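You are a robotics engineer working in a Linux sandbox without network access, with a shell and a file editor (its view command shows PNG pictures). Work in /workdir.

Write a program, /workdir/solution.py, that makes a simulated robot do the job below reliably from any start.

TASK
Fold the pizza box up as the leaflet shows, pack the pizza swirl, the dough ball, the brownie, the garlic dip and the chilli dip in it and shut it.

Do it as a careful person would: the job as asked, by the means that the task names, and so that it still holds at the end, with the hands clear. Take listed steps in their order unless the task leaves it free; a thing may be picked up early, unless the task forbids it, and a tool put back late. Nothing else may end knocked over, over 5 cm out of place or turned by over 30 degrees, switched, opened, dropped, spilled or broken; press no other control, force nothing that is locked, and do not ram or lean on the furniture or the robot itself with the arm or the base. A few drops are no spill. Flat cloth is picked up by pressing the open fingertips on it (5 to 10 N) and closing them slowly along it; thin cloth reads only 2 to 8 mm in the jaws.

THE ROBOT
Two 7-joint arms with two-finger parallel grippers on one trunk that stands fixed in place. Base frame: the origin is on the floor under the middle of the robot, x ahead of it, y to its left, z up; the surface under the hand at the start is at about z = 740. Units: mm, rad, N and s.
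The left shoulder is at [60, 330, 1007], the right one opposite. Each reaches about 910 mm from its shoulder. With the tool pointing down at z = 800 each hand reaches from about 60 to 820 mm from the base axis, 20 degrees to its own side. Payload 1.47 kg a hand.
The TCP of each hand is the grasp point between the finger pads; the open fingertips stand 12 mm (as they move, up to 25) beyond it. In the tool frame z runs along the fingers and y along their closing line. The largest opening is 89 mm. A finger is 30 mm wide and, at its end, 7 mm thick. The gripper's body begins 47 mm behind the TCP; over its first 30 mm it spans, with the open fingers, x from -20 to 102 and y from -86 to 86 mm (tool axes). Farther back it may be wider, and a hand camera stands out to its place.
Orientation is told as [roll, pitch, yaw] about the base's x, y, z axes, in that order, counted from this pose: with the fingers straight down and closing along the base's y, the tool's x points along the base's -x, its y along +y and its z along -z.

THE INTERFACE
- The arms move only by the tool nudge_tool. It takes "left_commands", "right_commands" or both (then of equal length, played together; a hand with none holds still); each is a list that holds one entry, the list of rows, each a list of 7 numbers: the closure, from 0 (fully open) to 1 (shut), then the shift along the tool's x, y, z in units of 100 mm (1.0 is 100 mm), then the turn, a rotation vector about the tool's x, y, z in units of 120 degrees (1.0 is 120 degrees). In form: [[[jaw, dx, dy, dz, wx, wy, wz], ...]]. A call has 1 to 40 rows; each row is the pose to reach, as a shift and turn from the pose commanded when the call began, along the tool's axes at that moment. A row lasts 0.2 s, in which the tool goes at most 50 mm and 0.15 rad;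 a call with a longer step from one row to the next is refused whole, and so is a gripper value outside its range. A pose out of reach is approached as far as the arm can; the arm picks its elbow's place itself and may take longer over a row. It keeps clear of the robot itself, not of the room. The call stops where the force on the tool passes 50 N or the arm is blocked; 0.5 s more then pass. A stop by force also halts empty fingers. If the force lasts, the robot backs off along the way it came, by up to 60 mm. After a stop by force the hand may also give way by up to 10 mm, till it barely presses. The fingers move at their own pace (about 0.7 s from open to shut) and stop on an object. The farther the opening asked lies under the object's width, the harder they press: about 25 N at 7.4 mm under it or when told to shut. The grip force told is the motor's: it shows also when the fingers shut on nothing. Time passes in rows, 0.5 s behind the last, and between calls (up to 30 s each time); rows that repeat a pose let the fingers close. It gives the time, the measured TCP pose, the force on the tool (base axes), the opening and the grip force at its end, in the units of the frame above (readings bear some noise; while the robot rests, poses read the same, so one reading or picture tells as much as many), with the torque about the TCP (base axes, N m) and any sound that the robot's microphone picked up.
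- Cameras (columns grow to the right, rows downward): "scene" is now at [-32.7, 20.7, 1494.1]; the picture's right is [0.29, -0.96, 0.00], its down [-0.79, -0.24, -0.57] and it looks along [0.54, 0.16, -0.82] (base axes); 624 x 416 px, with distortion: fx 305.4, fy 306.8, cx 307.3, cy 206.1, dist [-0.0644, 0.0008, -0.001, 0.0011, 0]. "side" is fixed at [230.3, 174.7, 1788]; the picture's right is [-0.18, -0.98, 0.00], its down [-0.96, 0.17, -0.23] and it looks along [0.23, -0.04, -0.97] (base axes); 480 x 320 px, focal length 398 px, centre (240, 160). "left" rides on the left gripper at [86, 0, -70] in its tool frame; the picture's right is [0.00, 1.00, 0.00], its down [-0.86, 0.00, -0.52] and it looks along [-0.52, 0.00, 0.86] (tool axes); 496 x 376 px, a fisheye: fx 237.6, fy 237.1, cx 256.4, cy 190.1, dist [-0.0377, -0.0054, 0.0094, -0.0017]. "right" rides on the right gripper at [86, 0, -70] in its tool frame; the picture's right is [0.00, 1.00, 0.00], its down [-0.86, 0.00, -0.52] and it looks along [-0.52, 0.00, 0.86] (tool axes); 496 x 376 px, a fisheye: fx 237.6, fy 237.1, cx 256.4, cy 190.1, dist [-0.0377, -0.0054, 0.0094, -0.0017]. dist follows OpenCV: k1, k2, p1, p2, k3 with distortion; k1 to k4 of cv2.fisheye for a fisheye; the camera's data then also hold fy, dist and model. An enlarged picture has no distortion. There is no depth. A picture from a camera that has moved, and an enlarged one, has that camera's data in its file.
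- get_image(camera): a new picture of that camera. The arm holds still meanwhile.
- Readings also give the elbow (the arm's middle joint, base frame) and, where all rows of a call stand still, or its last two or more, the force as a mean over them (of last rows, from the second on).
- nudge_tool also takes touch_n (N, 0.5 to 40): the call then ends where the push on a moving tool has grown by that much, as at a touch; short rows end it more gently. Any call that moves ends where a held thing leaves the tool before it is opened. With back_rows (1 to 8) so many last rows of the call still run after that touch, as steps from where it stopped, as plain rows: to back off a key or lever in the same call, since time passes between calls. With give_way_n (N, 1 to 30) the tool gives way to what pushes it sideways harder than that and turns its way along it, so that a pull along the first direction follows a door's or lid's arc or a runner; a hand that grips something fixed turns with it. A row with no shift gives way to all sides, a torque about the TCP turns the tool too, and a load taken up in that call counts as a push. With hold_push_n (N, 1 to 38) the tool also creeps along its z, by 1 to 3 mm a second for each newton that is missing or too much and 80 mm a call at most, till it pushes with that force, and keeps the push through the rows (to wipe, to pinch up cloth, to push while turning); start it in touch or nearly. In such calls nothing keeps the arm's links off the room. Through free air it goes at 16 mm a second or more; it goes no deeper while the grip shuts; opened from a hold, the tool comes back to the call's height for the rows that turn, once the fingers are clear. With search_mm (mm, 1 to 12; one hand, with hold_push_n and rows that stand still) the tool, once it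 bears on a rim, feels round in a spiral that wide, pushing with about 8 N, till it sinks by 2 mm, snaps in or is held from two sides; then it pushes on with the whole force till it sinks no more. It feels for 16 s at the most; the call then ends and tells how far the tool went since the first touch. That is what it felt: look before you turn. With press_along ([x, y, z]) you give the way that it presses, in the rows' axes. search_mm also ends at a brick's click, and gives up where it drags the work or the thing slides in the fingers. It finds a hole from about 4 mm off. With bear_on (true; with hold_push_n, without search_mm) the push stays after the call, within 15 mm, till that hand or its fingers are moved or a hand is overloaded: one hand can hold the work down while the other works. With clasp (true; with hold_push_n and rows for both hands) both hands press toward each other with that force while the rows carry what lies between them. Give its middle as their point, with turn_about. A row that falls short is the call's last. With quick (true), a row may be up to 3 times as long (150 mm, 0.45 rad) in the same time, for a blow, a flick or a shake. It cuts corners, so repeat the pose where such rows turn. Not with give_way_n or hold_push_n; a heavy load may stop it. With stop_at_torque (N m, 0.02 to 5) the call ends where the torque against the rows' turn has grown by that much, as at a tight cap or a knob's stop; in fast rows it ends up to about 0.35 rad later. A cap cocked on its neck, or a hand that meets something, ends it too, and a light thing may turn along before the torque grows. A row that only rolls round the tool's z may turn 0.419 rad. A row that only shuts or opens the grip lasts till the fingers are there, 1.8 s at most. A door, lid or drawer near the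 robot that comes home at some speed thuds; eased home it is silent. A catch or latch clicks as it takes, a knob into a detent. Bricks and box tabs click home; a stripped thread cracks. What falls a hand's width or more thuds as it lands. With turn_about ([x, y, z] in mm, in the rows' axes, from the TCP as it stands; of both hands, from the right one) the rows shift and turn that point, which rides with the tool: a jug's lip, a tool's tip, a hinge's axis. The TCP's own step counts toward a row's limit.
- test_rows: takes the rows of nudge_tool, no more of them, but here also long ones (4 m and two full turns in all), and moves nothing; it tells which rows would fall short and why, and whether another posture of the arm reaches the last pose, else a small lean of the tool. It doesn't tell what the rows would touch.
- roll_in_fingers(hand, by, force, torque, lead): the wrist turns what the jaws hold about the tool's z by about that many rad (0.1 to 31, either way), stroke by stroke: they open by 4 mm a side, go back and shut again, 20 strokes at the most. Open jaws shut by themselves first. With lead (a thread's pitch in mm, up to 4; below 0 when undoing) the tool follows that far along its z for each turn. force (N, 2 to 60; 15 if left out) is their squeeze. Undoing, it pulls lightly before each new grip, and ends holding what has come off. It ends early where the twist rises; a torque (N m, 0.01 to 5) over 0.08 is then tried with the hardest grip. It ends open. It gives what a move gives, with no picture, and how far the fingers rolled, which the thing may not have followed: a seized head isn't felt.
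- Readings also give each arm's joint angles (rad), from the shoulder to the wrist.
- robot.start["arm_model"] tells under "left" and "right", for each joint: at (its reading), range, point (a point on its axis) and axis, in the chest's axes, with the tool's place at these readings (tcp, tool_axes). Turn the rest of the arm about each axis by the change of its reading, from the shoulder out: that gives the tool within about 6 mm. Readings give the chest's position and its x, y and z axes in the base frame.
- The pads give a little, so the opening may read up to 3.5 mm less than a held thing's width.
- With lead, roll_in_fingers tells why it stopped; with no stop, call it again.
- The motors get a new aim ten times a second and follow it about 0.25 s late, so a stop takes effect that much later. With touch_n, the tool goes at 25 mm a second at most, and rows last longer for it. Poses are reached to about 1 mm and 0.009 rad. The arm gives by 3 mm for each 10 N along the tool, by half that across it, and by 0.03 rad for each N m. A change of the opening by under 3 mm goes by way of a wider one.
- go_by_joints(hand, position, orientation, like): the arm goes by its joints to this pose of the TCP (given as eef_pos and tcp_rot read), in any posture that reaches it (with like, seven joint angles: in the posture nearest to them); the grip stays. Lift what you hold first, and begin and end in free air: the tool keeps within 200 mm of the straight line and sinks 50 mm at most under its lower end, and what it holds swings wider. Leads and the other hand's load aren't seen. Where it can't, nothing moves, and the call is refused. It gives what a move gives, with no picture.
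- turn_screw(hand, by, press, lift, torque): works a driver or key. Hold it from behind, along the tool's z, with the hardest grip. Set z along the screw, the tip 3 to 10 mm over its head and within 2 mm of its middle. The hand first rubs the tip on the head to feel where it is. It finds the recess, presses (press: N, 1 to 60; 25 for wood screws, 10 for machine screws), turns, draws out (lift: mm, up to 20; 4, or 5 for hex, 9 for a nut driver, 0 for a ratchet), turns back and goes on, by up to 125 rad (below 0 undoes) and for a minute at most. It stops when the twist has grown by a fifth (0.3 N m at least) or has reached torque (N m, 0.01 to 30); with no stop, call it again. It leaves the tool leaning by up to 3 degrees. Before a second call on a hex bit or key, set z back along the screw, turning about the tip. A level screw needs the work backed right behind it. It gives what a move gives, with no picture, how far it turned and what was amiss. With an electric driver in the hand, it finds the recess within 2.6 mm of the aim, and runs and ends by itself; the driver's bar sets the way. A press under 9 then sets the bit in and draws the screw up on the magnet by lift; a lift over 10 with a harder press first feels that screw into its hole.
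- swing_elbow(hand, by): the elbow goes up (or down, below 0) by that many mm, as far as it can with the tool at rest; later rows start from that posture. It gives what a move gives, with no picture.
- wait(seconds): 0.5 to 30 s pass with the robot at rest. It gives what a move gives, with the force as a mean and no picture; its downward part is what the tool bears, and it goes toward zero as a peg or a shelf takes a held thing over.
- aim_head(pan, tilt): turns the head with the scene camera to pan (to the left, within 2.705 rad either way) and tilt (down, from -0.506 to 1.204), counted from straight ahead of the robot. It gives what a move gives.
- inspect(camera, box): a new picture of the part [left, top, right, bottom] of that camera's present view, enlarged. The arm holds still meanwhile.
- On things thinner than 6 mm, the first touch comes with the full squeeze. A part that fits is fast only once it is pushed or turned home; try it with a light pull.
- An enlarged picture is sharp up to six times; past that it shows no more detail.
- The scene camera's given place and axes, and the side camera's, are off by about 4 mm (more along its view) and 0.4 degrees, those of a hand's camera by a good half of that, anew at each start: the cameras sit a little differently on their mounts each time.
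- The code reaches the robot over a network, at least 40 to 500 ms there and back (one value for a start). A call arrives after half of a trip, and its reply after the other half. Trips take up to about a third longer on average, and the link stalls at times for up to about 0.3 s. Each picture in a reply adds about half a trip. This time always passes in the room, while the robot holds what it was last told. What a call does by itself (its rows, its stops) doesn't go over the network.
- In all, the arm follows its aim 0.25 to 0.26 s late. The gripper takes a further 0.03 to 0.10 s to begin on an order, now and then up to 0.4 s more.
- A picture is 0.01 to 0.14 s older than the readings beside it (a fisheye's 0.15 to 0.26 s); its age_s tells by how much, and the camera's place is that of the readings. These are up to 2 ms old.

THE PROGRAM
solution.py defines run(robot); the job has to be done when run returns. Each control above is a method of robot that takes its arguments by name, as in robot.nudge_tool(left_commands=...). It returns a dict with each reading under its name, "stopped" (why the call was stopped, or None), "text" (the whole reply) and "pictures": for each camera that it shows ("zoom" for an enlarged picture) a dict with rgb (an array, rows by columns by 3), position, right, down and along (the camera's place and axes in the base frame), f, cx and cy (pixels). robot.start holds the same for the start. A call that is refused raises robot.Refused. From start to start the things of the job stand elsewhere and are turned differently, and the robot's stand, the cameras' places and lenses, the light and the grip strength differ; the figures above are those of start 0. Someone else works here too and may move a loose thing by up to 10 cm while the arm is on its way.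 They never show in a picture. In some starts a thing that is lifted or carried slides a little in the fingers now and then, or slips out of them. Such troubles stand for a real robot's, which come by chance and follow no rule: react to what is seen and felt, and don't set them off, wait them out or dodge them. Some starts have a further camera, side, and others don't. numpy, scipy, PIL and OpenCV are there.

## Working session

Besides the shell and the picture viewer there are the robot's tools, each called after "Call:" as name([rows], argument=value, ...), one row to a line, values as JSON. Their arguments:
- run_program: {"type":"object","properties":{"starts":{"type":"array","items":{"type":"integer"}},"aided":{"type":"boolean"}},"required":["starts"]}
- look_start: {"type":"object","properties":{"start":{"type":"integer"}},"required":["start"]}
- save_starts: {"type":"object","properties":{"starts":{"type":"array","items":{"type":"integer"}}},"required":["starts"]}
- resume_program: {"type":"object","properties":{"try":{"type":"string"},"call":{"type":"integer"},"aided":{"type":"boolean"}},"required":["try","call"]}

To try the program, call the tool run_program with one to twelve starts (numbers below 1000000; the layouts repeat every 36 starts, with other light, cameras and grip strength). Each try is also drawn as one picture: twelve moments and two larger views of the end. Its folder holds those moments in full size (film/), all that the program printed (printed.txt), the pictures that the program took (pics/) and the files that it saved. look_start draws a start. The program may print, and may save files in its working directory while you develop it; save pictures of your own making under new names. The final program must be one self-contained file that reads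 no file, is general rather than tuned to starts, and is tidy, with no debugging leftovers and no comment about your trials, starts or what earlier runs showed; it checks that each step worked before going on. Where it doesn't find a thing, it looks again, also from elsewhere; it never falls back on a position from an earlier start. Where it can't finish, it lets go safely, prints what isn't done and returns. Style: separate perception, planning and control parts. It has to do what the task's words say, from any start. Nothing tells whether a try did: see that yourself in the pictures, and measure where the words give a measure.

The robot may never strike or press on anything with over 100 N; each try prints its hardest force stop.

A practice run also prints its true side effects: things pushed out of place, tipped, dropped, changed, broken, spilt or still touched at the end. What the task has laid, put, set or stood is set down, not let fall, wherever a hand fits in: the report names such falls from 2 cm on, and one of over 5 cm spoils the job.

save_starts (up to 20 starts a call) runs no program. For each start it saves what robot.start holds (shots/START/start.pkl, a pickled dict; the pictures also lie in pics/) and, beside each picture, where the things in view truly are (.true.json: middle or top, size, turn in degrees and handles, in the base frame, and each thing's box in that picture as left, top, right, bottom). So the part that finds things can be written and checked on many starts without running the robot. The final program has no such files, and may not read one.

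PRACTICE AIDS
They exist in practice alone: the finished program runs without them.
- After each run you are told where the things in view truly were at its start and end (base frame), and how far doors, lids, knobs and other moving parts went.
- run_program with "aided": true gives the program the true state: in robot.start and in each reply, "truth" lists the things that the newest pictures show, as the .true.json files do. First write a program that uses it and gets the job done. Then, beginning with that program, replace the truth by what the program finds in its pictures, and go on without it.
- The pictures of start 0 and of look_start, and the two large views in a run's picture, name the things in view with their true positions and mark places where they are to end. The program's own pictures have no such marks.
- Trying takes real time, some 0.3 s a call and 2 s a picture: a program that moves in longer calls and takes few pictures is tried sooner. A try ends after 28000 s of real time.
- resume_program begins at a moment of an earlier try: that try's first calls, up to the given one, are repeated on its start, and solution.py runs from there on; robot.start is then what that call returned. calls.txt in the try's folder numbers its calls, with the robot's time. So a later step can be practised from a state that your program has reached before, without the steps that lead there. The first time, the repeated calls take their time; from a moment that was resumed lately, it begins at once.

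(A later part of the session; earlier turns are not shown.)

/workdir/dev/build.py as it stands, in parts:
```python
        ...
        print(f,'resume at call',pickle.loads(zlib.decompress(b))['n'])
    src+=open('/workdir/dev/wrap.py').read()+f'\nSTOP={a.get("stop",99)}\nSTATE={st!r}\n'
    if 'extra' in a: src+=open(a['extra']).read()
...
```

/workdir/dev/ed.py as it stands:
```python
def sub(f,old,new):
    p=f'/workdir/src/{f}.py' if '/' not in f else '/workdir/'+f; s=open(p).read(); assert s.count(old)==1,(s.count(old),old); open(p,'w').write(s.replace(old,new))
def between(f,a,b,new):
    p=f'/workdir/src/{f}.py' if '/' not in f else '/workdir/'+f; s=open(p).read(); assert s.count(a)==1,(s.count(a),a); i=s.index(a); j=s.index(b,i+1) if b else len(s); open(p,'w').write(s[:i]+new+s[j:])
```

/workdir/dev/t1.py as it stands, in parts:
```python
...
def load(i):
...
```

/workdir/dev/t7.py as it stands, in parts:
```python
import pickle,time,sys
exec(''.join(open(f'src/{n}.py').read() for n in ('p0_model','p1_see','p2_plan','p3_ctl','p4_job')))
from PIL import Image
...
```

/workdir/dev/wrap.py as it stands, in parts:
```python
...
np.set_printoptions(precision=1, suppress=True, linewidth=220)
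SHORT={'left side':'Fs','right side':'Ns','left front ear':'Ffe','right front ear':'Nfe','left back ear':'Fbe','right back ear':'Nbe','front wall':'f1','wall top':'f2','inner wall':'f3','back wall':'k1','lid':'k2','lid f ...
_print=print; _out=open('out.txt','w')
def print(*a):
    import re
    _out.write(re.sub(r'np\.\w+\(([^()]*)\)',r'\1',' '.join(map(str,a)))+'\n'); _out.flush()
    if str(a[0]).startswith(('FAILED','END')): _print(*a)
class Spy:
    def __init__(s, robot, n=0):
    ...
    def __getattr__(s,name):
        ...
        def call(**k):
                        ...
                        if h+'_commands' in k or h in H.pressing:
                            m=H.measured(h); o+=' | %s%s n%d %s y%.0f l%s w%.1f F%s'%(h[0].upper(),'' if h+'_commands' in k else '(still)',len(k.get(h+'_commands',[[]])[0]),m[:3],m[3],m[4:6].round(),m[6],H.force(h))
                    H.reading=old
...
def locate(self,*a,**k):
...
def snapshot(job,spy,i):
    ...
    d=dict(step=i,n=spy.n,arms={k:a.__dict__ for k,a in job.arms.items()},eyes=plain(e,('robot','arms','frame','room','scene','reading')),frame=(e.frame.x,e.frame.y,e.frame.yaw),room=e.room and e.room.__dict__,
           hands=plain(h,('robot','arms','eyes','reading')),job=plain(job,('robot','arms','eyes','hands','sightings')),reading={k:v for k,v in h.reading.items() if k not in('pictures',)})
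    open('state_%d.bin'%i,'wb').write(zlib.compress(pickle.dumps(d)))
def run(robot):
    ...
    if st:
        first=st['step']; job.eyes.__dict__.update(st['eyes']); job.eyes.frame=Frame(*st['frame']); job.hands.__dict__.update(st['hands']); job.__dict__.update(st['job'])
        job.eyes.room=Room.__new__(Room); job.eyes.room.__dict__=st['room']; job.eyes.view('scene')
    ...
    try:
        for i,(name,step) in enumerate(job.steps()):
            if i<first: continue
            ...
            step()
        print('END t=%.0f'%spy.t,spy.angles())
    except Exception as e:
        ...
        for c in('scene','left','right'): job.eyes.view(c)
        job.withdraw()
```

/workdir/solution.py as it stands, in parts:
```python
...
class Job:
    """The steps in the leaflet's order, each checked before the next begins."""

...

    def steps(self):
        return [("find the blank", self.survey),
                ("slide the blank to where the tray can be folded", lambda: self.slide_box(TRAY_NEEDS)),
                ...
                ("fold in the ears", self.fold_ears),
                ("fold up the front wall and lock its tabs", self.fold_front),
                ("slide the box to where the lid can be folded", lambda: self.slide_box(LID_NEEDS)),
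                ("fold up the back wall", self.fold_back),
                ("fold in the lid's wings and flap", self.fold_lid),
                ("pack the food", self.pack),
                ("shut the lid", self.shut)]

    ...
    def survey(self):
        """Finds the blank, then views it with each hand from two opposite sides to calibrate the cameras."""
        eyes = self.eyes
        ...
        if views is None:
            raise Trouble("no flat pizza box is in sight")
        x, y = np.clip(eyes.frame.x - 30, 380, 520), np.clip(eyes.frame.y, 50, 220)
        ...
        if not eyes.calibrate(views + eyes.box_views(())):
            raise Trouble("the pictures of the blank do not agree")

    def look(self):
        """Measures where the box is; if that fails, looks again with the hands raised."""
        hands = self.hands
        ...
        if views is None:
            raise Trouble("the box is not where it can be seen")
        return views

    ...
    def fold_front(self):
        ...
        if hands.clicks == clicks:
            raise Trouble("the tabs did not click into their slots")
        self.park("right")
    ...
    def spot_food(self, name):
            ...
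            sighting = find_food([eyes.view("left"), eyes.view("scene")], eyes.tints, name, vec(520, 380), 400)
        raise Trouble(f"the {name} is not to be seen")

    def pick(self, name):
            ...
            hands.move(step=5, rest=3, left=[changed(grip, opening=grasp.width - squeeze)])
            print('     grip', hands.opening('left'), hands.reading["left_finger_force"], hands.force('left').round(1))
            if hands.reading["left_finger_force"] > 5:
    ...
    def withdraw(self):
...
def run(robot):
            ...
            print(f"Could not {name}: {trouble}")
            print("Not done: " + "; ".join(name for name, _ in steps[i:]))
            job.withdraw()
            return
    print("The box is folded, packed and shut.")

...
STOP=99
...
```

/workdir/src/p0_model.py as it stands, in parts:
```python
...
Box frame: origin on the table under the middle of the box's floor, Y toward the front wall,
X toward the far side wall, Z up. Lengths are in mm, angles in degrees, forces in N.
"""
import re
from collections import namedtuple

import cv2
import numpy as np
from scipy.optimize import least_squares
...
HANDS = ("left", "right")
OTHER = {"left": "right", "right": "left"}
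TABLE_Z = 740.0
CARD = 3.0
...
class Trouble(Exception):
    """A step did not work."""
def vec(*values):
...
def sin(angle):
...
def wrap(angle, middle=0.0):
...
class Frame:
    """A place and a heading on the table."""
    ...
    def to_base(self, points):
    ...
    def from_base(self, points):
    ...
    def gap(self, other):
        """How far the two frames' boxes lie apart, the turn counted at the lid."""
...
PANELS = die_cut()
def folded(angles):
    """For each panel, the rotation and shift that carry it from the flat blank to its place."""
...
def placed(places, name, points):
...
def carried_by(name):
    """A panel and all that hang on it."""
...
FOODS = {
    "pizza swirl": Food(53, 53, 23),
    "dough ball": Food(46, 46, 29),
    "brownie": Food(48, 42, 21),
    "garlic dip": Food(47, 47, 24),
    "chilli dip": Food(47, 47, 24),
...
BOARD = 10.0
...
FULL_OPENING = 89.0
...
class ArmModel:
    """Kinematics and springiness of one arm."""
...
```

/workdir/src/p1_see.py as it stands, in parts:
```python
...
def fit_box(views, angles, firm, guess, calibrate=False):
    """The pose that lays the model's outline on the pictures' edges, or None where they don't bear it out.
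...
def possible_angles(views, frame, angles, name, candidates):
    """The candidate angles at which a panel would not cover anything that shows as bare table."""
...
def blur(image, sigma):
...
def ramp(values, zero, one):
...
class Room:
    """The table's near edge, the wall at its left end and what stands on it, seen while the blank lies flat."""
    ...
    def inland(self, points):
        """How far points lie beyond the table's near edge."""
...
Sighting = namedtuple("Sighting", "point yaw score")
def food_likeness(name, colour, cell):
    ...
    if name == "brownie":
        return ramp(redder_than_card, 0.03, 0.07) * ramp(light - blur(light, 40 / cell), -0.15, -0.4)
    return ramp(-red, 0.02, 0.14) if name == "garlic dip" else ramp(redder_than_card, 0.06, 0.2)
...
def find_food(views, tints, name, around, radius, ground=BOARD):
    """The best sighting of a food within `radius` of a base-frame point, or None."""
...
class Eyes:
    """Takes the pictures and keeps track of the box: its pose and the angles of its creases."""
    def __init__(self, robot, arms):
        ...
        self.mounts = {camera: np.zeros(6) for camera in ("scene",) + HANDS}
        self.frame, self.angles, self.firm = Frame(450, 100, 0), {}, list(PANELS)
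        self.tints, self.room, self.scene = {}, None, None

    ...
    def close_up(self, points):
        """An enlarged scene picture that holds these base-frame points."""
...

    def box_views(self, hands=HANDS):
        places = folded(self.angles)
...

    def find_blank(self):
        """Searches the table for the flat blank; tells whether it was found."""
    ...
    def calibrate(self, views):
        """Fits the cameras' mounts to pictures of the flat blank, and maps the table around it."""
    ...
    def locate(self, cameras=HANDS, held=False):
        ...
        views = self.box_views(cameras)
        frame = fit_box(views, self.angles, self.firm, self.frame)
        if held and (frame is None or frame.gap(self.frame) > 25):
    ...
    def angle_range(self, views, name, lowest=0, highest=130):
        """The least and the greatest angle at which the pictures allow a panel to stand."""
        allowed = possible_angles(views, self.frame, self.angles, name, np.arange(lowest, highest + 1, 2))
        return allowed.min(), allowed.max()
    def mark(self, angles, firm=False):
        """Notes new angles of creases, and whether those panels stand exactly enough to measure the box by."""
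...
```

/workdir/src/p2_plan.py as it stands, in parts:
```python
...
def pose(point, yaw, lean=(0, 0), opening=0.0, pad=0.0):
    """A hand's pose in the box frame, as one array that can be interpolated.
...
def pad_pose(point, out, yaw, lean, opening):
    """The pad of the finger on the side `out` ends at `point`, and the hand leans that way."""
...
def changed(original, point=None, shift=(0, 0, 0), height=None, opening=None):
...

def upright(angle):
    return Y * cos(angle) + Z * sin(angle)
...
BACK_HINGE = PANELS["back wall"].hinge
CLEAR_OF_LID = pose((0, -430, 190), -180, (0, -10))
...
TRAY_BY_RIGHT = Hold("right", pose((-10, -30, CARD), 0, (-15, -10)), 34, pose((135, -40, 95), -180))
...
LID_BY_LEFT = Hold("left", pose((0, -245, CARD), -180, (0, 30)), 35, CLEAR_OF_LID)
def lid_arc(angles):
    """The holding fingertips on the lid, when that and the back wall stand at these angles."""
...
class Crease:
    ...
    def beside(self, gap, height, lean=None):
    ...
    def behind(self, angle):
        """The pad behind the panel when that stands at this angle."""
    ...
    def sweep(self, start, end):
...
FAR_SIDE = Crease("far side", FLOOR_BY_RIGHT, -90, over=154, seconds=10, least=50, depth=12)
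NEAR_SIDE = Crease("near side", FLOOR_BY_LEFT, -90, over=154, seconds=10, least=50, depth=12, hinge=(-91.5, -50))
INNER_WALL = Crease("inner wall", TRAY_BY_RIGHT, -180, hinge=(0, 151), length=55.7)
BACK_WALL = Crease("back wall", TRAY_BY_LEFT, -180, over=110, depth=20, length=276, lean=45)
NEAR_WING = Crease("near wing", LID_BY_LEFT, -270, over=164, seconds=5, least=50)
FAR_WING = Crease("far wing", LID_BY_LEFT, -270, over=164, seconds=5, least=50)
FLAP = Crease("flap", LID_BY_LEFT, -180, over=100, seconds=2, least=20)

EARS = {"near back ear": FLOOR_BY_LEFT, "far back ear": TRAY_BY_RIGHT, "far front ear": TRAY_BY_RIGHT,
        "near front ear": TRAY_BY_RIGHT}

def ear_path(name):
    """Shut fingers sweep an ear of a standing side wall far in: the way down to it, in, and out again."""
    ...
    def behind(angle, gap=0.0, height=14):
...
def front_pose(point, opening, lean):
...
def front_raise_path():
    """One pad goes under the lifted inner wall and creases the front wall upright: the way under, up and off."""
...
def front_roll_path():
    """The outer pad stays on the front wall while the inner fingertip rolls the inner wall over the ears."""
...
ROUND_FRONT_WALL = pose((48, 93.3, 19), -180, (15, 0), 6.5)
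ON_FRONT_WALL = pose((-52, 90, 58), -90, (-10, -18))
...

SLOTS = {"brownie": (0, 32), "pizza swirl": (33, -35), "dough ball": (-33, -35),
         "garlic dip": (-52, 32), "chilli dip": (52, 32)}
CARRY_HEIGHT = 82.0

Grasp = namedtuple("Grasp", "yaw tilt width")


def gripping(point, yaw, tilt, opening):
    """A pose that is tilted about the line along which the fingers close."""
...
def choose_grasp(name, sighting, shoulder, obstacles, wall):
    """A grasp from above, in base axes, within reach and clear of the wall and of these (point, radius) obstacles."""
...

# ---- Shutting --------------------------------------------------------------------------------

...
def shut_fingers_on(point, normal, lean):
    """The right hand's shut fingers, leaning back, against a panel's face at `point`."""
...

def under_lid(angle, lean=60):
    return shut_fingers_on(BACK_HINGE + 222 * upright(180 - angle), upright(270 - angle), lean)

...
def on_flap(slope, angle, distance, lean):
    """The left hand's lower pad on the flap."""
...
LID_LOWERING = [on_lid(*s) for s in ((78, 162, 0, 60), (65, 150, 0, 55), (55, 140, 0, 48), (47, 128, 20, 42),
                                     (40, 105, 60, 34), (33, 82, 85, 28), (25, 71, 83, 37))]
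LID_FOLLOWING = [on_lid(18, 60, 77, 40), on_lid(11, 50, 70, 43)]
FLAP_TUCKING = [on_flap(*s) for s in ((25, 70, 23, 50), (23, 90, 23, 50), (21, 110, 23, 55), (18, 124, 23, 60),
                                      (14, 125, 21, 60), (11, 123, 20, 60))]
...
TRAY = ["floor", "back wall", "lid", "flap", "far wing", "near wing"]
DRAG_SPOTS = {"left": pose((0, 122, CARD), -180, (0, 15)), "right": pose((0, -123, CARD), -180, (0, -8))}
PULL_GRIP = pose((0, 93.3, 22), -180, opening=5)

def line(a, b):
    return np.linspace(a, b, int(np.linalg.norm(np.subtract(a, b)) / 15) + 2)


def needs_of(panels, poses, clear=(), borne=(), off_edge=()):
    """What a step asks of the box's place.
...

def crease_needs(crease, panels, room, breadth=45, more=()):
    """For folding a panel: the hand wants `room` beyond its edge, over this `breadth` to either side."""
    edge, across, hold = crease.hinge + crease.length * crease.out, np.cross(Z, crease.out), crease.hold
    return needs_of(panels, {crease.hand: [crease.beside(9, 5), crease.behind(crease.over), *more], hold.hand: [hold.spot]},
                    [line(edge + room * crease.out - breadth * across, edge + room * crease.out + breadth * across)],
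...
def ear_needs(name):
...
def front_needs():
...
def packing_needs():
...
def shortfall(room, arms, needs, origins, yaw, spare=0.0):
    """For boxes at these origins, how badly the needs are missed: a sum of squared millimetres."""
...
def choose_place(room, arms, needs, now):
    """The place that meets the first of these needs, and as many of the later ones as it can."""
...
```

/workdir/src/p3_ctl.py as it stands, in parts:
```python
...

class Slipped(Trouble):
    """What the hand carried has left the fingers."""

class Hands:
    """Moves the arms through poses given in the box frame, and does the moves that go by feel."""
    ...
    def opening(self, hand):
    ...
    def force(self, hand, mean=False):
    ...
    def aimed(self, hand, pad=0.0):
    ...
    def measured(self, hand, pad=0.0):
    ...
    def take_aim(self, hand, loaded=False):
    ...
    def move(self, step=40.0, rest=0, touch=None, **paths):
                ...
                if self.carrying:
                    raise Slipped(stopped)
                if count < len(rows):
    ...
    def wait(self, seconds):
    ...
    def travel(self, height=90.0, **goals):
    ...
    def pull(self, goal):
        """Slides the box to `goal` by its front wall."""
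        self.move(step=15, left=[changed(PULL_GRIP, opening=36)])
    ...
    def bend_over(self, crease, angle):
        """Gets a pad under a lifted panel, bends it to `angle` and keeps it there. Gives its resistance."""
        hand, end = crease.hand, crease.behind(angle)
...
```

View /workdir/v.png

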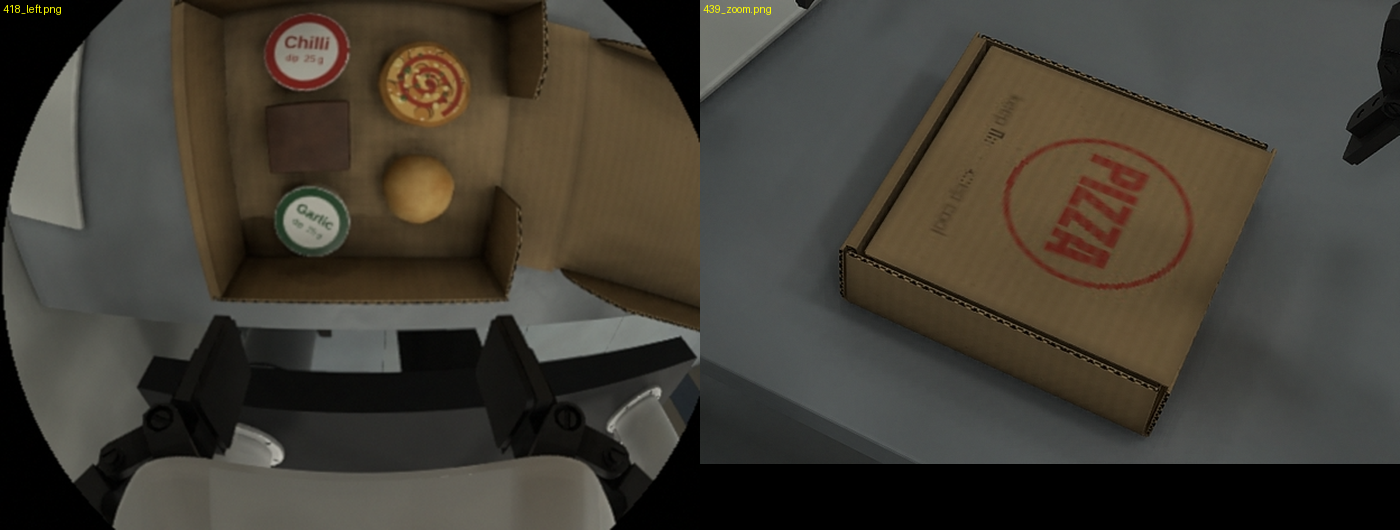

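```bash
cd /workdir; cat > src/p4_job.py <<'E'


# =============================================================================================
# The job
# =============================================================================================

Step = namedtuple("Step", "words needs action")

ATTEMPTS = 5


class Job:
    """The steps in the leaflet's order, each checked before the next begins."""

    def __init__(self, robot):
        self.robot = robot
        self.arms = {hand: ArmModel(robot.start, hand) for hand in HANDS}
        self.eyes = Eyes(robot, self.arms)
        self.hands = Hands(robot, self.arms, self.eyes)
        self.attempt, self.holding, self.lifted, self.locked = 0, None, set(), False
        self.sightings, self.packed = {}, []

    def steps(self):
        def folding(crease, *needs):
            return Step(f"fold up the {crease.name}", crease_needs(crease, *needs), partial(self.fold, crease))

        return [
            Step("find the blank", None, self.survey),
            folding(FAR_SIDE, PANELS, 60, 150),
            folding(NEAR_SIDE, PANELS, 50),
            *(Step(f"fold in the {name}", ear_needs(name), partial(self.fold_ear, name)) for name in EARS),
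            Step("fold up the front wall", crease_needs(INNER_WALL, PANELS, 38), self.raise_front),
            Step("lock the front wall over the ears", front_needs(), self.lock_front),
            Step("get the lid's edge off the table", crease_needs(FLAP, TRAY, 42), self.lift_flap),
            Step("fold up the back wall", crease_needs(BACK_WALL, TRAY, 42), self.fold_back),
            folding(FAR_WING, TRAY, 58),
            folding(FLAP, TRAY, 42),
            folding(NEAR_WING, TRAY, 45),
            *(Step(f"pack the {name}", packing_needs(), partial(self.pack, name)) for name in FOODS),
            Step("shut the lid", packing_needs(), self.shut)]

    def perform(self, step, later):
        """Does a step. After a setback it backs out, looks, and begins the step again."""
        for self.attempt in range(ATTEMPTS):
            try:
                if self.attempt:
                    self.back_out()
                if step.needs:
                    if self.attempt:
                        self.look()
                    self.make_room([s.needs for s in (step, *later)])
                return step.action()
            except Trouble as trouble:
                if self.attempt == ATTEMPTS - 1:
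                    raise
                print(f"Trying again to {step.words}: {trouble}")

    def back_out(self):
        """Sets down what is carried and takes both hands off the work."""
        hands = self.hands
        for hand in HANDS:
            hands.take_aim(hand, loaded=True)
        if hands.carrying:
            hands.set_down()
        for hand in set(HANDS) - hands.pressing:
            hands.back_out(hand)
        self.release()

    # ---- Looking ----

    def in_box_frame(self, p):
        """A pose that is given in base axes."""
        frame = self.eyes.frame
        return pose(frame.from_base(p[:3] + TABLE_Z * Z), p[3] - frame.yaw, vec(*p[4:6], 0) @ frame.axes, p[6])

    def survey(self):
        """Finds the blank, then views it with each hand from two opposite sides to calibrate the cameras."""
        eyes = self.eyes
        views = eyes.find_blank()
        for pan in (0.3, -0.3, 0.9):
            if views is None:
                self.robot.aim_head(pan=pan, tilt=0.95)
                views = eyes.find_blank()
        if views is None:
            raise Trouble("no flat pizza box is in sight")
        x, y = np.clip(eyes.frame.x - 30, 380, 520), np.clip(eyes.frame.y, 50, 220)
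        for yaw in (-90, -180, -270):
            self.hands.move(rest=1, **{hand: [self.in_box_frame(pose((x, y + dy, 210), yaw, opening=FULL_OPENING))]
                                       for hand, dy in (("left", 190), ("right", -230))})
            views += [eyes.view(camera) for camera in (HANDS + ("scene",))]
        if not eyes.calibrate(views + eyes.box_views(())):
            raise Trouble("the pictures of the blank do not agree")

    def look(self):
        """Measures where the box is; if that fails, looks again with the hands raised."""
        hands = self.hands
        free = [hand for hand in HANDS if hand not in hands.pressing]
        views = self.eyes.locate(free, held=bool(hands.pressing))
        if views is None:
            hands.move(rest=1, **{hand: [changed(hands.aimed(hand), height=190)] for hand in free})
            views = self.eyes.locate()
        if views is None:
            raise Trouble("the box is not where it can be seen")
        return views

    def hover(self, **spots):
        """Brings hands over the free box, and makes sure that it is still there."""
        self.hands.travel(**{hand: changed(spot, height=max(spot[2], 90)) for hand, spot in spots.items()})
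        before = self.eyes.frame
        self.look()
        if self.eyes.frame.gap(before) > 25:
            raise Trouble("the box has moved")

    def check_angle(self, name, least, lowest=0):
        seen = self.eyes.angle_range(self.look(), name, lowest)
        print('   angle', name, seen)
        if seen[0] < least:
            raise Trouble(f"the {name} does not stay up")

    # ---- Placing and holding the box ----

    def make_room(self, needs):
        """Slides the box if its place does not suit the first of these needs."""
        eyes, hands = self.eyes, self.hands

        def missing(frame):
            return shortfall(eyes.room, self.arms, needs[0], frame.origin[None], frame.yaw)[0]

        if missing(eyes.frame) < 40:
            return
        goal = choose_place(eyes.room, self.arms, needs, eyes.frame)
        print('   place', round(missing(eyes.frame)), vec(goal.x, goal.y, goal.yaw), round(missing(goal)))
        if missing(eyes.frame) < 1.3 * missing(goal) + 40:
            return
        self.release()
        for tolerance in (10, 14, 25):
            if self.locked:
                hands.travel(right=CLEAR_OF_LID)
                self.hover(left=changed(PULL_GRIP, opening=36))
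                hands.pull(goal)
            else:
                self.hover(**DRAG_SPOTS)
                hands.drag(goal)
            eyes.frame = goal
            self.look()
            if eyes.frame.gap(goal) < tolerance:
                return
        raise Trouble("the box does not slide")

    def hold(self, hold, toward=0 * Z):
        """Has a hand press the card down, and lean on it `toward` the other hand so that it will not slide."""
        hands = self.hands
        if self.holding is not hold:
            self.release()
            hands.travel(**{OTHER[hold.hand]: hold.aside})
            way = lid_arc(range(55, 4, -10)) if hold is LID_BY_LEFT else [changed(hold.spot, shift=25 * Z)]
            self.hover(**{hold.hand: way[0]})
            self.holding, self.eyes.lid_down = hold, hold is LID_BY_LEFT
            hands.move(step=10 if hold is LID_BY_LEFT else 30, **{hold.hand: way})
        hands.hold_down(hold.hand, hold.spot, hold.force * Z - 6 * toward)

    def release(self):
        hands, pressing = self.hands, list(self.hands.pressing)
        if self.eyes.lid_down:
            hands.travel(right=CLEAR_OF_LID)
        hands.let_go(*pressing)
        if self.eyes.lid_down:
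            hands.move(step=6, left=lid_arc(range(8, 57, 8)))
        elif pressing:
            hands.move(**{hand: [changed(hands.aimed(hand), height=95)] for hand in pressing})
        self.holding, self.eyes.lid_down = None, False

    # ---- Folding ----

    def lift(self, crease, angles=(8, 20, 34, 48)):
        """Holds the card and gets a panel's edge off the table, pressing harder after each slip."""
        eyes = self.eyes
        self.hold(crease.hold, crease.out)
        if crease.name in self.lifted:
            self.look()
            self.hands.travel(**{crease.hand: crease.beside(12, 25)})
            return
        self.hands.travel(**{crease.hand: crease.beside(8, 90, 6)})
        self.look()
        overhangs = eyes.room.inland(eyes.frame.to_base(crease.hinge + crease.length * crease.out)) < 0
        eyes.mark({crease.name: 20})
        reached = self.hands.lift_edge(crease, angles, 13 + min(self.attempt, 3), overhangs)
        if reached is None or reached >= angles[-2]:
            self.lifted.add(crease.name)
        if reached != angles[-1]:
            raise Trouble(f"the {crease.name}'s edge is not on the pad")

    def check_lifted(self, crease, name, least):
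        """Looks whether a fold has taken; if not, the panel counts as flat again."""
        self.lifted.discard(crease.name)
        self.check_angle(name, least)

    def fold(self, crease):
        self.lift(crease)
        resistance = self.hands.bend_over(crease, crease.over + min(3 * self.attempt, 6))
        self.eyes.mark({crease.name: 0.66 * crease.over - 10})
        print('   resistance', round(resistance, 1))
        self.check_lifted(crease, crease.name, crease.least)

    def fold_ear(self, name):
        hands, hand = self.hands, OTHER[EARS[name].hand]
        down, inward, out = ear_path(name)
        self.hold(EARS[name])
        hands.travel(85, **{hand: down[0]})
        hands.move(step=25, **{hand: down[1:]})
        hands.move(step=8, rest=2, **{hand: inward})
        hands.wait(5)
        print('   resistance', round(np.linalg.norm(hands.force(hand, mean=True)), 1))
        hands.move(step=15, **{hand: out})
        self.eyes.mark({name: 88})
        self.check_angle(name, -99, lowest=-50)

    def raise_front(self):
        hands = self.hands
        self.lift(INNER_WALL, (8, 20, 34, 46, 57))
        under, up, away = front_raise_path()
        hands.move(step=8, left=under)
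        self.eyes.mark({"front wall": 42, "wall top": 10, "inner wall": 14})
        hands.move(step=8, rest=2, left=up)
        hands.move(step=12, left=away)
        self.check_lifted(INNER_WALL, "front wall", 20)

    def lock_front(self):
        """The left hand rolls the inner wall over and keeps it there; the right presses the tabs into their slots."""
        hands = self.hands
        catch, roll = front_roll_path()
        self.hold(TRAY_BY_RIGHT, 0.5 * Y)
        hands.travel(75, left=catch[0])
        hands.move(step=8, rest=1, left=catch[1:])
        clicks = hands.clicks
        hands.move(step=4, rest=3, left=roll)
        hands.move(step=4, rest=3, left=[changed(ROUND_FRONT_WALL, opening=11), ROUND_FRONT_WALL])
        self.release()
        hands.travel(right=changed(ON_FRONT_WALL, shift=6 * Z))
        for depth in range(0, 25, 3):
            hands.move(step=2, rest=1, right=[changed(ON_FRONT_WALL, shift=-depth * Z)])
            print('   seat', depth, hands.measured('right')[:3].round(1), hands.force('right').round(1), hands.force('left').round(1), hands.opening('left'), hands.clicks - clicks)
            if hands.clicks >= clicks + 2 or hands.force("right")[2] > 38:
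                break
        hands.move(step=10, right=[changed(ON_FRONT_WALL, height=70), changed(ON_FRONT_WALL, (-20, -60, 130))])
        hands.move(step=15, left=[changed(ROUND_FRONT_WALL, opening=40), changed(ROUND_FRONT_WALL, height=90, opening=40)])
        hands.move(left=[pose((0, 190, 130), -180, opening=60)])
        if hands.clicks == clicks:
            raise Trouble("the tabs did not click into their slots")
        self.eyes.mark({"front wall": 90, "wall top": 86, "inner wall": 94, "far side": 89, "near side": 89,
                        "far front ear": 90, "near front ear": 90}, firm=True)
        self.check_angle("front wall", 76)
        self.locked = True

    def lift_flap(self):
        """Bends the flap up a little, so that a pad gets under the lid."""
        self.lift(FLAP)

    def fold_back(self):
        """Raises the back wall by the lid, and lays it back as far as it will go."""
        hands, eyes, crease = self.hands, self.eyes, BACK_WALL
        self.hold(crease.hold)
        hands.travel(right=FLAP.beside(12, 90))
        self.look()
        hands.move(step=25, right=[FLAP.beside(12, 25)])
        hands.move(step=8, right=[FLAP.beside(9, 5), FLAP.beside(-5, 5), FLAP.beside(-10, 12), crease.behind(12)])
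        eyes.mark({"back wall": 22, "lid": 7})
        hands.move(step=16, rest=10, right=crease.sweep(16, crease.over))
        hands.move(step=20, right=crease.sweep(crease.over, 22) + [changed(crease.behind(22), shift=-45 * Y)])
        self.check_angle("back wall", 10)

    # ---- Packing ----

    def notice(self, views, around, radius):
        """Notes the foods that these pictures show near a base-frame point, and gives their names."""
        found = {name: find_food(views, self.eyes.tints, name, around, radius) for name in FOODS if name not in self.packed}
        self.sightings.update({name: sighting for name, sighting in found.items() if sighting})
        return [name for name in found if found[name]]

    def grasp_for(self, name):
        frame = self.eyes.frame
        obstacles = [(s.point, FOODS[n].length / 2) for n, s in self.sightings.items() if n != name]
        obstacles += [(point, 5) for point in frame.to_base(TRAY_WALLS)]
        return choose_grasp(name, self.sightings[name], self.arms["left"].shoulder, obstacles, self.eyes.room.wall)

    def over_food(self, name, grasp, height):
        return self.in_box_frame(gripping((*self.sightings[name].point[:2], height), grasp.yaw, grasp.tilt, grasp.width + 20))

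    def search_food(self, name):
        """Looks for a food from above, from one place after the other."""
        eyes = self.eyes
        for x, y in ((430, eyes.room.wall - 200), (600, eyes.room.wall - 200), (eyes.frame.x - 50, eyes.frame.y)):
            self.hands.travel(left=self.in_box_frame(pose((x, y, 190), -180, opening=FULL_OPENING)))
            self.hands.wait(0.5)
            if name in self.notice([eyes.view("left"), eyes.view("scene")], vec(x + 60, y + 60), 280):
                return
        raise Trouble(f"the {name} is not to be seen")

    def spot_food(self, name):
        """Brings the left hand over a food, till a picture from there shows it where it was expected."""
        for _ in range(4):
            if name not in self.sightings:
                self.search_food(name)
            self.hands.travel(left=self.over_food(name, self.grasp_for(name), 100))
            self.hands.wait(0.5)
            view, expected = self.eyes.view("left"), self.sightings.pop(name).point
            self.notice([view], expected, 130)
            sighting = find_food([view], self.eyes.tints, name, expected, 30)
            if sighting:
                self.sightings[name] = sighting
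                return view
        raise Trouble(f"the {name} is not where it was seen")

    def pick(self, name, view):
        """Feels for the ground beside a food and grips it just above that."""
        hands, grasp = self.hands, self.grasp_for(name)
        hands.travel(left=self.over_food(name, grasp, 48))
        hands.move(step=4, touch=2.5, left=[self.over_food(name, grasp, -2)])
        ground = hands.measured("left")[2] - 15 * sin(abs(grasp.tilt))
        print('   pick', name, self.sightings[name], grasp, round(ground, 1))
        sighting = find_food([view], self.eyes.tints, name, self.sightings[name].point, 10, ground)
        if ground > BOARD + 9 or sighting is None:
            raise Trouble(f"the fingers came down on the {name}")
        self.sightings[name] = sighting
        grip = self.over_food(name, grasp, hands.measured("left")[2] + 5)
        hands.move(left=[grip])
        for squeeze in (3.5, 9):
            hands.move(step=5, rest=3, left=[changed(grip, opening=grasp.width - squeeze)])
            print('     grip', hands.opening('left'), hands.reading["left_finger_force"], hands.force('left').round(1))
            if hands.reading["left_finger_force"] > 5:
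                hands.carrying = True
                return grasp
        raise Trouble(f"the {name} is not between the fingers")

    def lies_well(self, name):
        return fits_in_box(name, *self.eyes.frame.from_base(self.sightings[name].point)[:2], self.contents())

    def contents(self):
        return {name: self.eyes.frame.from_base(self.sightings[name].point)[:2] for name in self.packed}

    def pack(self, name):
        hands, eyes = self.hands, self.eyes
        self.release()
        view = self.spot_food(name)
        if not self.lies_well(name):
            grasp = self.pick(name, view)
            grip, contents = hands.aimed("left"), self.contents()
            hands.move(step=10, left=[changed(grip, shift=15 * Z)])
            hands.move(step=25, left=[changed(grip, height=CARRY_HEIGHT)])
            slot = gripping((*choose_slot(name, contents), CARRY_HEIGHT), -180, grasp.tilt, grip[6])
            hands.move(step=25, left=[slot])
            before = eyes.frame
            self.look()
            self.sightings.update({n: self.sightings[n]._replace(point=eyes.frame.to_base(before.from_base(self.sightings[n].point)))
                                   for n in self.packed})
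            hands.move(step=25, left=[slot])
            hands.move(step=12, left=[changed(slot, height=42)])
            hands.set_down()
            hands.travel(left=pose((-50, 0, 130), -180, opening=FULL_OPENING))
            self.look()
            del self.sightings[name]
            sighting = find_food([eyes.view("left")], eyes.tints, name, eyes.frame.origin, 95, CARD)
            print('     in box', sighting and (eyes.frame.from_base(sighting.point).round(), round(sighting.score, 2)))
            if sighting is None:
                raise Trouble(f"the {name} does not show in the box")
            self.sightings[name] = sighting
            if not self.lies_well(name):
                raise Trouble(f"the {name} lies in the lid's way")
        self.packed.append(name)

    # ---- Shutting ----

    def shut(self):
        hands, eyes = self.hands, self.eyes
        hands.travel(left=pose((0, 135, 90), -180, (0, 45)))
        least, most = eyes.angle_range(self.look(), "back wall", highest=80)
        print('   lid', least, most)
        hands.move(step=15, left=[pose((0, 115, 38), -180, (0, 60)), pose((0, 102.5, 38), -180, (0, 60))])
        start = max(least - 4, 8)
        hands.travel(170, right=changed(under_lid(start), shift=-45 * Y + 10 * Z))
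        hands.move(step=15, right=[under_lid(a) for a in (start, *np.linspace(start + 8, 90, 9))])
        hands.move(step=10, rest=1, right=LID_LOWERING)
        hands.move(step=15, left=[pose((0, 125, 38), -180, (0, 60)), pose((0, 150, 125), -180, (0, 50), 30)])
        hands.move(step=15, left=[changed(on_flap(25, 62, 23, 50), shift=(0, 12, 12))])
        hands.move(step=4, rest=1, left=FLAP_TUCKING)
        print('   tuck', hands.force('left').round(1), hands.force('right').round(1))
        hands.move(step=6, right=LID_FOLLOWING)
        hands.move(step=8, left=[front_pose((0, 105, 78), 34, 55), front_pose((0, 115, 110), 34, 40)])
        press = pose((0, 66, 100), -180, (0, 20))
        hands.move(step=12, left=[press])
        touched = hands.move(step=4, touch=6, rest=2, left=[changed(press, height=57)])
        print('   press', touched, hands.measured('left')[:3].round(1), hands.force('left').round(1))
        hands.move(step=15, right=[pad_pose((0, -115, 35), -Y, -180, 43, 85), pad_pose((0, -220, 160), -Y, -180, 20, 85)])
        hands.move(step=20, left=[changed(press, height=110), pose((0, 210, 150), -180, opening=FULL_OPENING)])
        eyes.mark({"back wall": 89, "lid": 91, "flap": 88, "far wing": 95, "near wing": 95})
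        views = self.look()
        print('   shut', eyes.angle_range(views, "lid", highest=100), eyes.angle_range(views, "flap", highest=100))


def run(robot):
    job = Job(robot)
    steps = job.steps()
    for i, step in enumerate(steps):
        try:
            job.perform(step, steps[i + 1:])
        except (Trouble, robot.Refused) as trouble:
            print(f"Could not {step.words}: {trouble}")
            print("Not done: " + "; ".join(s.words for s in steps[i:]))
            with suppress(Trouble, robot.Refused):
                job.back_out()
            return
    print("The box is folded, packed and shut.")
E
cat > /tmp/e.py <<'E'
exec(open('/workdir/dev/ed.py').read())
sub('p0_model','from collections import namedtuple\n','from collections import namedtuple\nfrom contextlib import suppress\nfrom functools import partial\n')
sub('p2_plan','''def under_lid(angle, lean=60):
    return shut_fingers_on(BACK_HINGE + 222 * upright(180 - angle), upright(270 - angle), lean)''','''def under_lid(angle):
    return shut_fingers_on(BACK_HINGE + 222 * upright(180 - angle), upright(270 - angle), min(60, 15 + 2 * angle))''')
between('p2_plan','SLOTS = {','Grasp = namedtuple','''SLOTS = {"brownie": (0, 32), "pizza swirl": (33, -35), "dough ball": (-33, -35),
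         "garlic dip": (-52, 32), "chilli dip": (52, 32)}
CARRY_HEIGHT = 76.0
TRAY_WALLS = np.concatenate([line((-92, 92 * s, 0), (92, 92 * s, 0)) for s in (-1, 1)]
                            + [line((92 * s, -92, 0), (92 * s, 92, 0)) for s in (-1, 1)])

''')
sub('p2_plan','''def line(a, b):
    return np.linspace(a, b, int(np.linalg.norm(np.subtract(a, b)) / 15) + 2)


''','')
sub('p2_plan','''def upright(angle):''','''def line(a, b):
    return np.linspace(a, b, int(np.linalg.norm(np.subtract(a, b)) / 15) + 2)


def upright(angle):''')
sub('p2_plan','''# ---- Shutting ---''','''def fits_in_box(name, x, y, contents):
    """Whether a food that lies there is on the box's floor and leaves room for the lid's wings and flap."""
    radius = FOODS[name].length / 2
    return (max(abs(x), y, -y - 12) + radius < 82
            and all(np.hypot(x - u, y - v) > radius + FOODS[n].width / 2 - 9 for n, (u, v) in contents.items()))


def choose_slot(name, contents):
    """The place nearest to the food's own slot at which it and the fingers keep clear of what is in the box."""
    radius = FOODS[name].length / 2
    x, y = np.mgrid[-52:53, -50:46]
    cost = 0.1 * np.hypot(x - SLOTS[name][0], y - SLOTS[name][1]) + 9 * np.maximum(abs(x) + radius - 76, 0)
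    for other, (u, v) in contents.items():
        from_body = np.hypot(x - u, y - v) - radius
        from_fingers = np.hypot(np.maximum(abs(x - u) - 15, 0), np.maximum(abs(abs(y - v) - radius - 6) - 6, 0))
        cost += np.maximum(FOODS[other].width / 2 + 3 - np.minimum(from_body, from_fingers), 0)
    return vec(x.flat[np.argmin(cost)], y.flat[np.argmin(cost)])


# ---- Shutting ---''')
sub('p2_plan','def crease_needs(crease, panels, room, breadth=45, more=()):','def crease_needs(crease, panels, room, breadth=45):')
sub('p2_plan',', crease.behind(crease.over), *more]',', crease.behind(crease.over)]')
sub('p1_see','''        return ramp(redder_than_card, 0.03, 0.07) * ramp(light - blur(light, 40 / cell), -0.15, -0.4)''','''        dark, on_card = ramp(light - blur(light, 40 / cell), -0.15, -0.4), ramp(blur(warm, 40 / cell), 0.3, 0.4)
        return ramp(redder_than_card, 0.03, 0.07) * np.maximum(dark, on_card * ramp(redder_than_card, 0.4, 0.3))''')
between('p1_see','    def box_views(self','    def find_blank','''    def model(self):
        """The creases' angles and the panels that can be measured by. Pressing the lid flat may tip the tray up."""
        if self.lid_down and "back wall" in self.angles:
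            return {**self.angles, "back wall": 0, "lid": 0}, [n for n in carried_by("lid") if n == "lid" or n not in self.angles]
        return self.angles, self.firm

    def box_views(self, hands=HANDS):
        angles, firm = self.model()
        outline = np.concatenate([placed(folded(angles), name, PANELS[name].rim) for name in firm])
        return [self.close_up(self.frame.to_base(outline))] + [self.view(hand) for hand in hands]

''')
sub('p1_see','''        self.frame, self.angles, self.firm = Frame(450, 100, 0), {}, list(PANELS)
''','''        self.frame, self.angles, self.firm, self.lid_down = Frame(450, 100, 0), {}, list(PANELS), False
''')
sub('p1_see','frame = fit_box(views, self.angles, self.firm, self.frame)','frame = fit_box(views, *self.model(), self.frame)')
sub('p1_see','possible_angles(views, self.frame, self.angles, name,','possible_angles(views, self.frame, self.model()[0], name,')
between('p3_ctl','class Slipped','class Hands','')
sub('p3_ctl','''                    raise Slipped(stopped)''','''                    self.carrying = False
                    raise Trouble("it has slipped out of the fingers")''')
open('/workdir/src/p3_ctl.py','a').write('''
    def set_down(self):
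        """Lowers what the left hand carries till it stands, lets go of it and rises."""
        self.move(step=3, touch=2, left=[changed(self.aimed("left"), height=1)])
        self.carrying = False
        down = self.measured("left")
        print('     down', down[:3].round(1), self.force('left').round(1))
        self.move(step=3, rest=2, left=[changed(down, shift=0.5 * Z, opening=down[6] + 8)])
        self.move(step=15, left=[changed(self.aimed("left"), height=CARRY_HEIGHT)])
''')
# wrapper
sub('dev/wrap.py',"job=plain(job,('robot','arms','eyes','hands','sightings'))","holding=next((k for k,v in globals().items() if v is job.holding and isinstance(v,Hold)),None),sightings={k:tuple(v) for k,v in job.sightings.items()},job=plain(job,('robot','arms','eyes','hands','sightings','holding'))")
sub('dev/wrap.py',"job.__dict__.update(st['job'])","job.__dict__.update(st['job']); job.holding=globals().get(st['holding']); job.sightings={k:Sighting(*v) for k,v in st['sightings'].items()}")
between('dev/wrap.py','        for i,(name,step) in enumerate(job.steps()):',"        print('END","""        steps=job.steps()
        for i,step in enumerate(steps):
            if i<first: continue
            if i>first or not st: snapshot(job,spy,i)
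            if i>=STOP: break
            print('== %d %s (call %d, t=%.0f, real %.0f)'%(i,step.words,spy.n,spy.t,_time.time()-t0)); spy.log.write('== %d %s\\n'%(i,step.words))
            job.perform(step,steps[i+1:])
""")
sub('dev/wrap.py',"        job.withdraw()","        with suppress(Trouble): job.back_out()")
sub('dev/wrap.py',"m[6],H.force(h))","m[6],H.force(h))+' e%d,%d,%d'%tuple(r[h+'_elbow'])")
sub('dev/wrap.py',"    if str(a[0]).startswith(('FAILED','END')): _print(*a)","    if str(a[0]).startswith(('FAILED','END')): _print(*a)\n    if str(a[0]).startswith('Trying'): _print(a[0][16:110])")
E
python /tmp/e.py; cat > dev/t6.py <<'E'
import pickle,time,sys
exec(''.join(open(f'src/{n}.py').read() for n in ('p0_model','p1_see','p2_plan','p3_ctl','p4_job')))
np.set_printoptions(precision=0,suppress=True,linewidth=200)
rooms=pickle.load(open('dev/rooms.pkl','rb')); s=pickle.load(open('shots/2/start.pkl','rb'))
class R: start=s
job=Job(R); arms=job.arms; steps=job.steps()[1:]
for i in map(int,sys.argv[1:] or range(36)):
    d,f=rooms[i]; room=Room.__new__(Room); room.__dict__=d; out=f'{i} e{room.edge:.0f} w{room.wall:.0f} {vec(*f)}'; t0=time.time(); now=Frame(*f)
    for k,st in enumerate(steps):
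        m=lambda fr:shortfall(room,arms,st.needs,fr.origin[None],fr.yaw)[0]
        if m(now)<40 or k in(14,15,16,17,18): continue
        g=choose_place(room,arms,[x.needs for x in steps[k:]],now)
        if m(now)<1.3*m(g)+40: out+=f' |{k+1} stay {m(now):.0f}'; continue
        out+=f' |{k+1} {vec(g.x,g.y,g.yaw)} {m(g):.0f}'; now=g
    print(out,' %.1fs'%(time.time()-t0),flush=True)
E
timeout 560 python dev/t6.py 2 6 12 25 31
```

```text
2 e292 w604 [478. 121.   2.] |9 [480. 165.   0.] 0  1.6s
6 e196 w700 [329. 255.  -1.] |1 [415. 240.   0.] 0 |7 [415. 225.  -4.] 0 |9 [420. 265.  -4.] 0  6.7s
12 e340 w652 [508. 205. -36.] |1 [470. 170. -12.] 0  2.8s
25 e436 w556 [651.  45. -34.] |1 [510.  80.   4.] 4 |8 [565.  70. -12.] 0  4.8s
31 e188 w700 [373. 208.  -1.] |1 [365. 250.   4.] 0 |2 [405. 225.   0.] 0 |5 [405. 265.   0.] 0 |7 [420. 245.  -4.] 0  8.8s
```

```bash
cd /workdir; python dev/build.py; (timeout 900 python dev/t6.py > /tmp/t6.txt 2>&1 &)
```

```text
1758 lines
```

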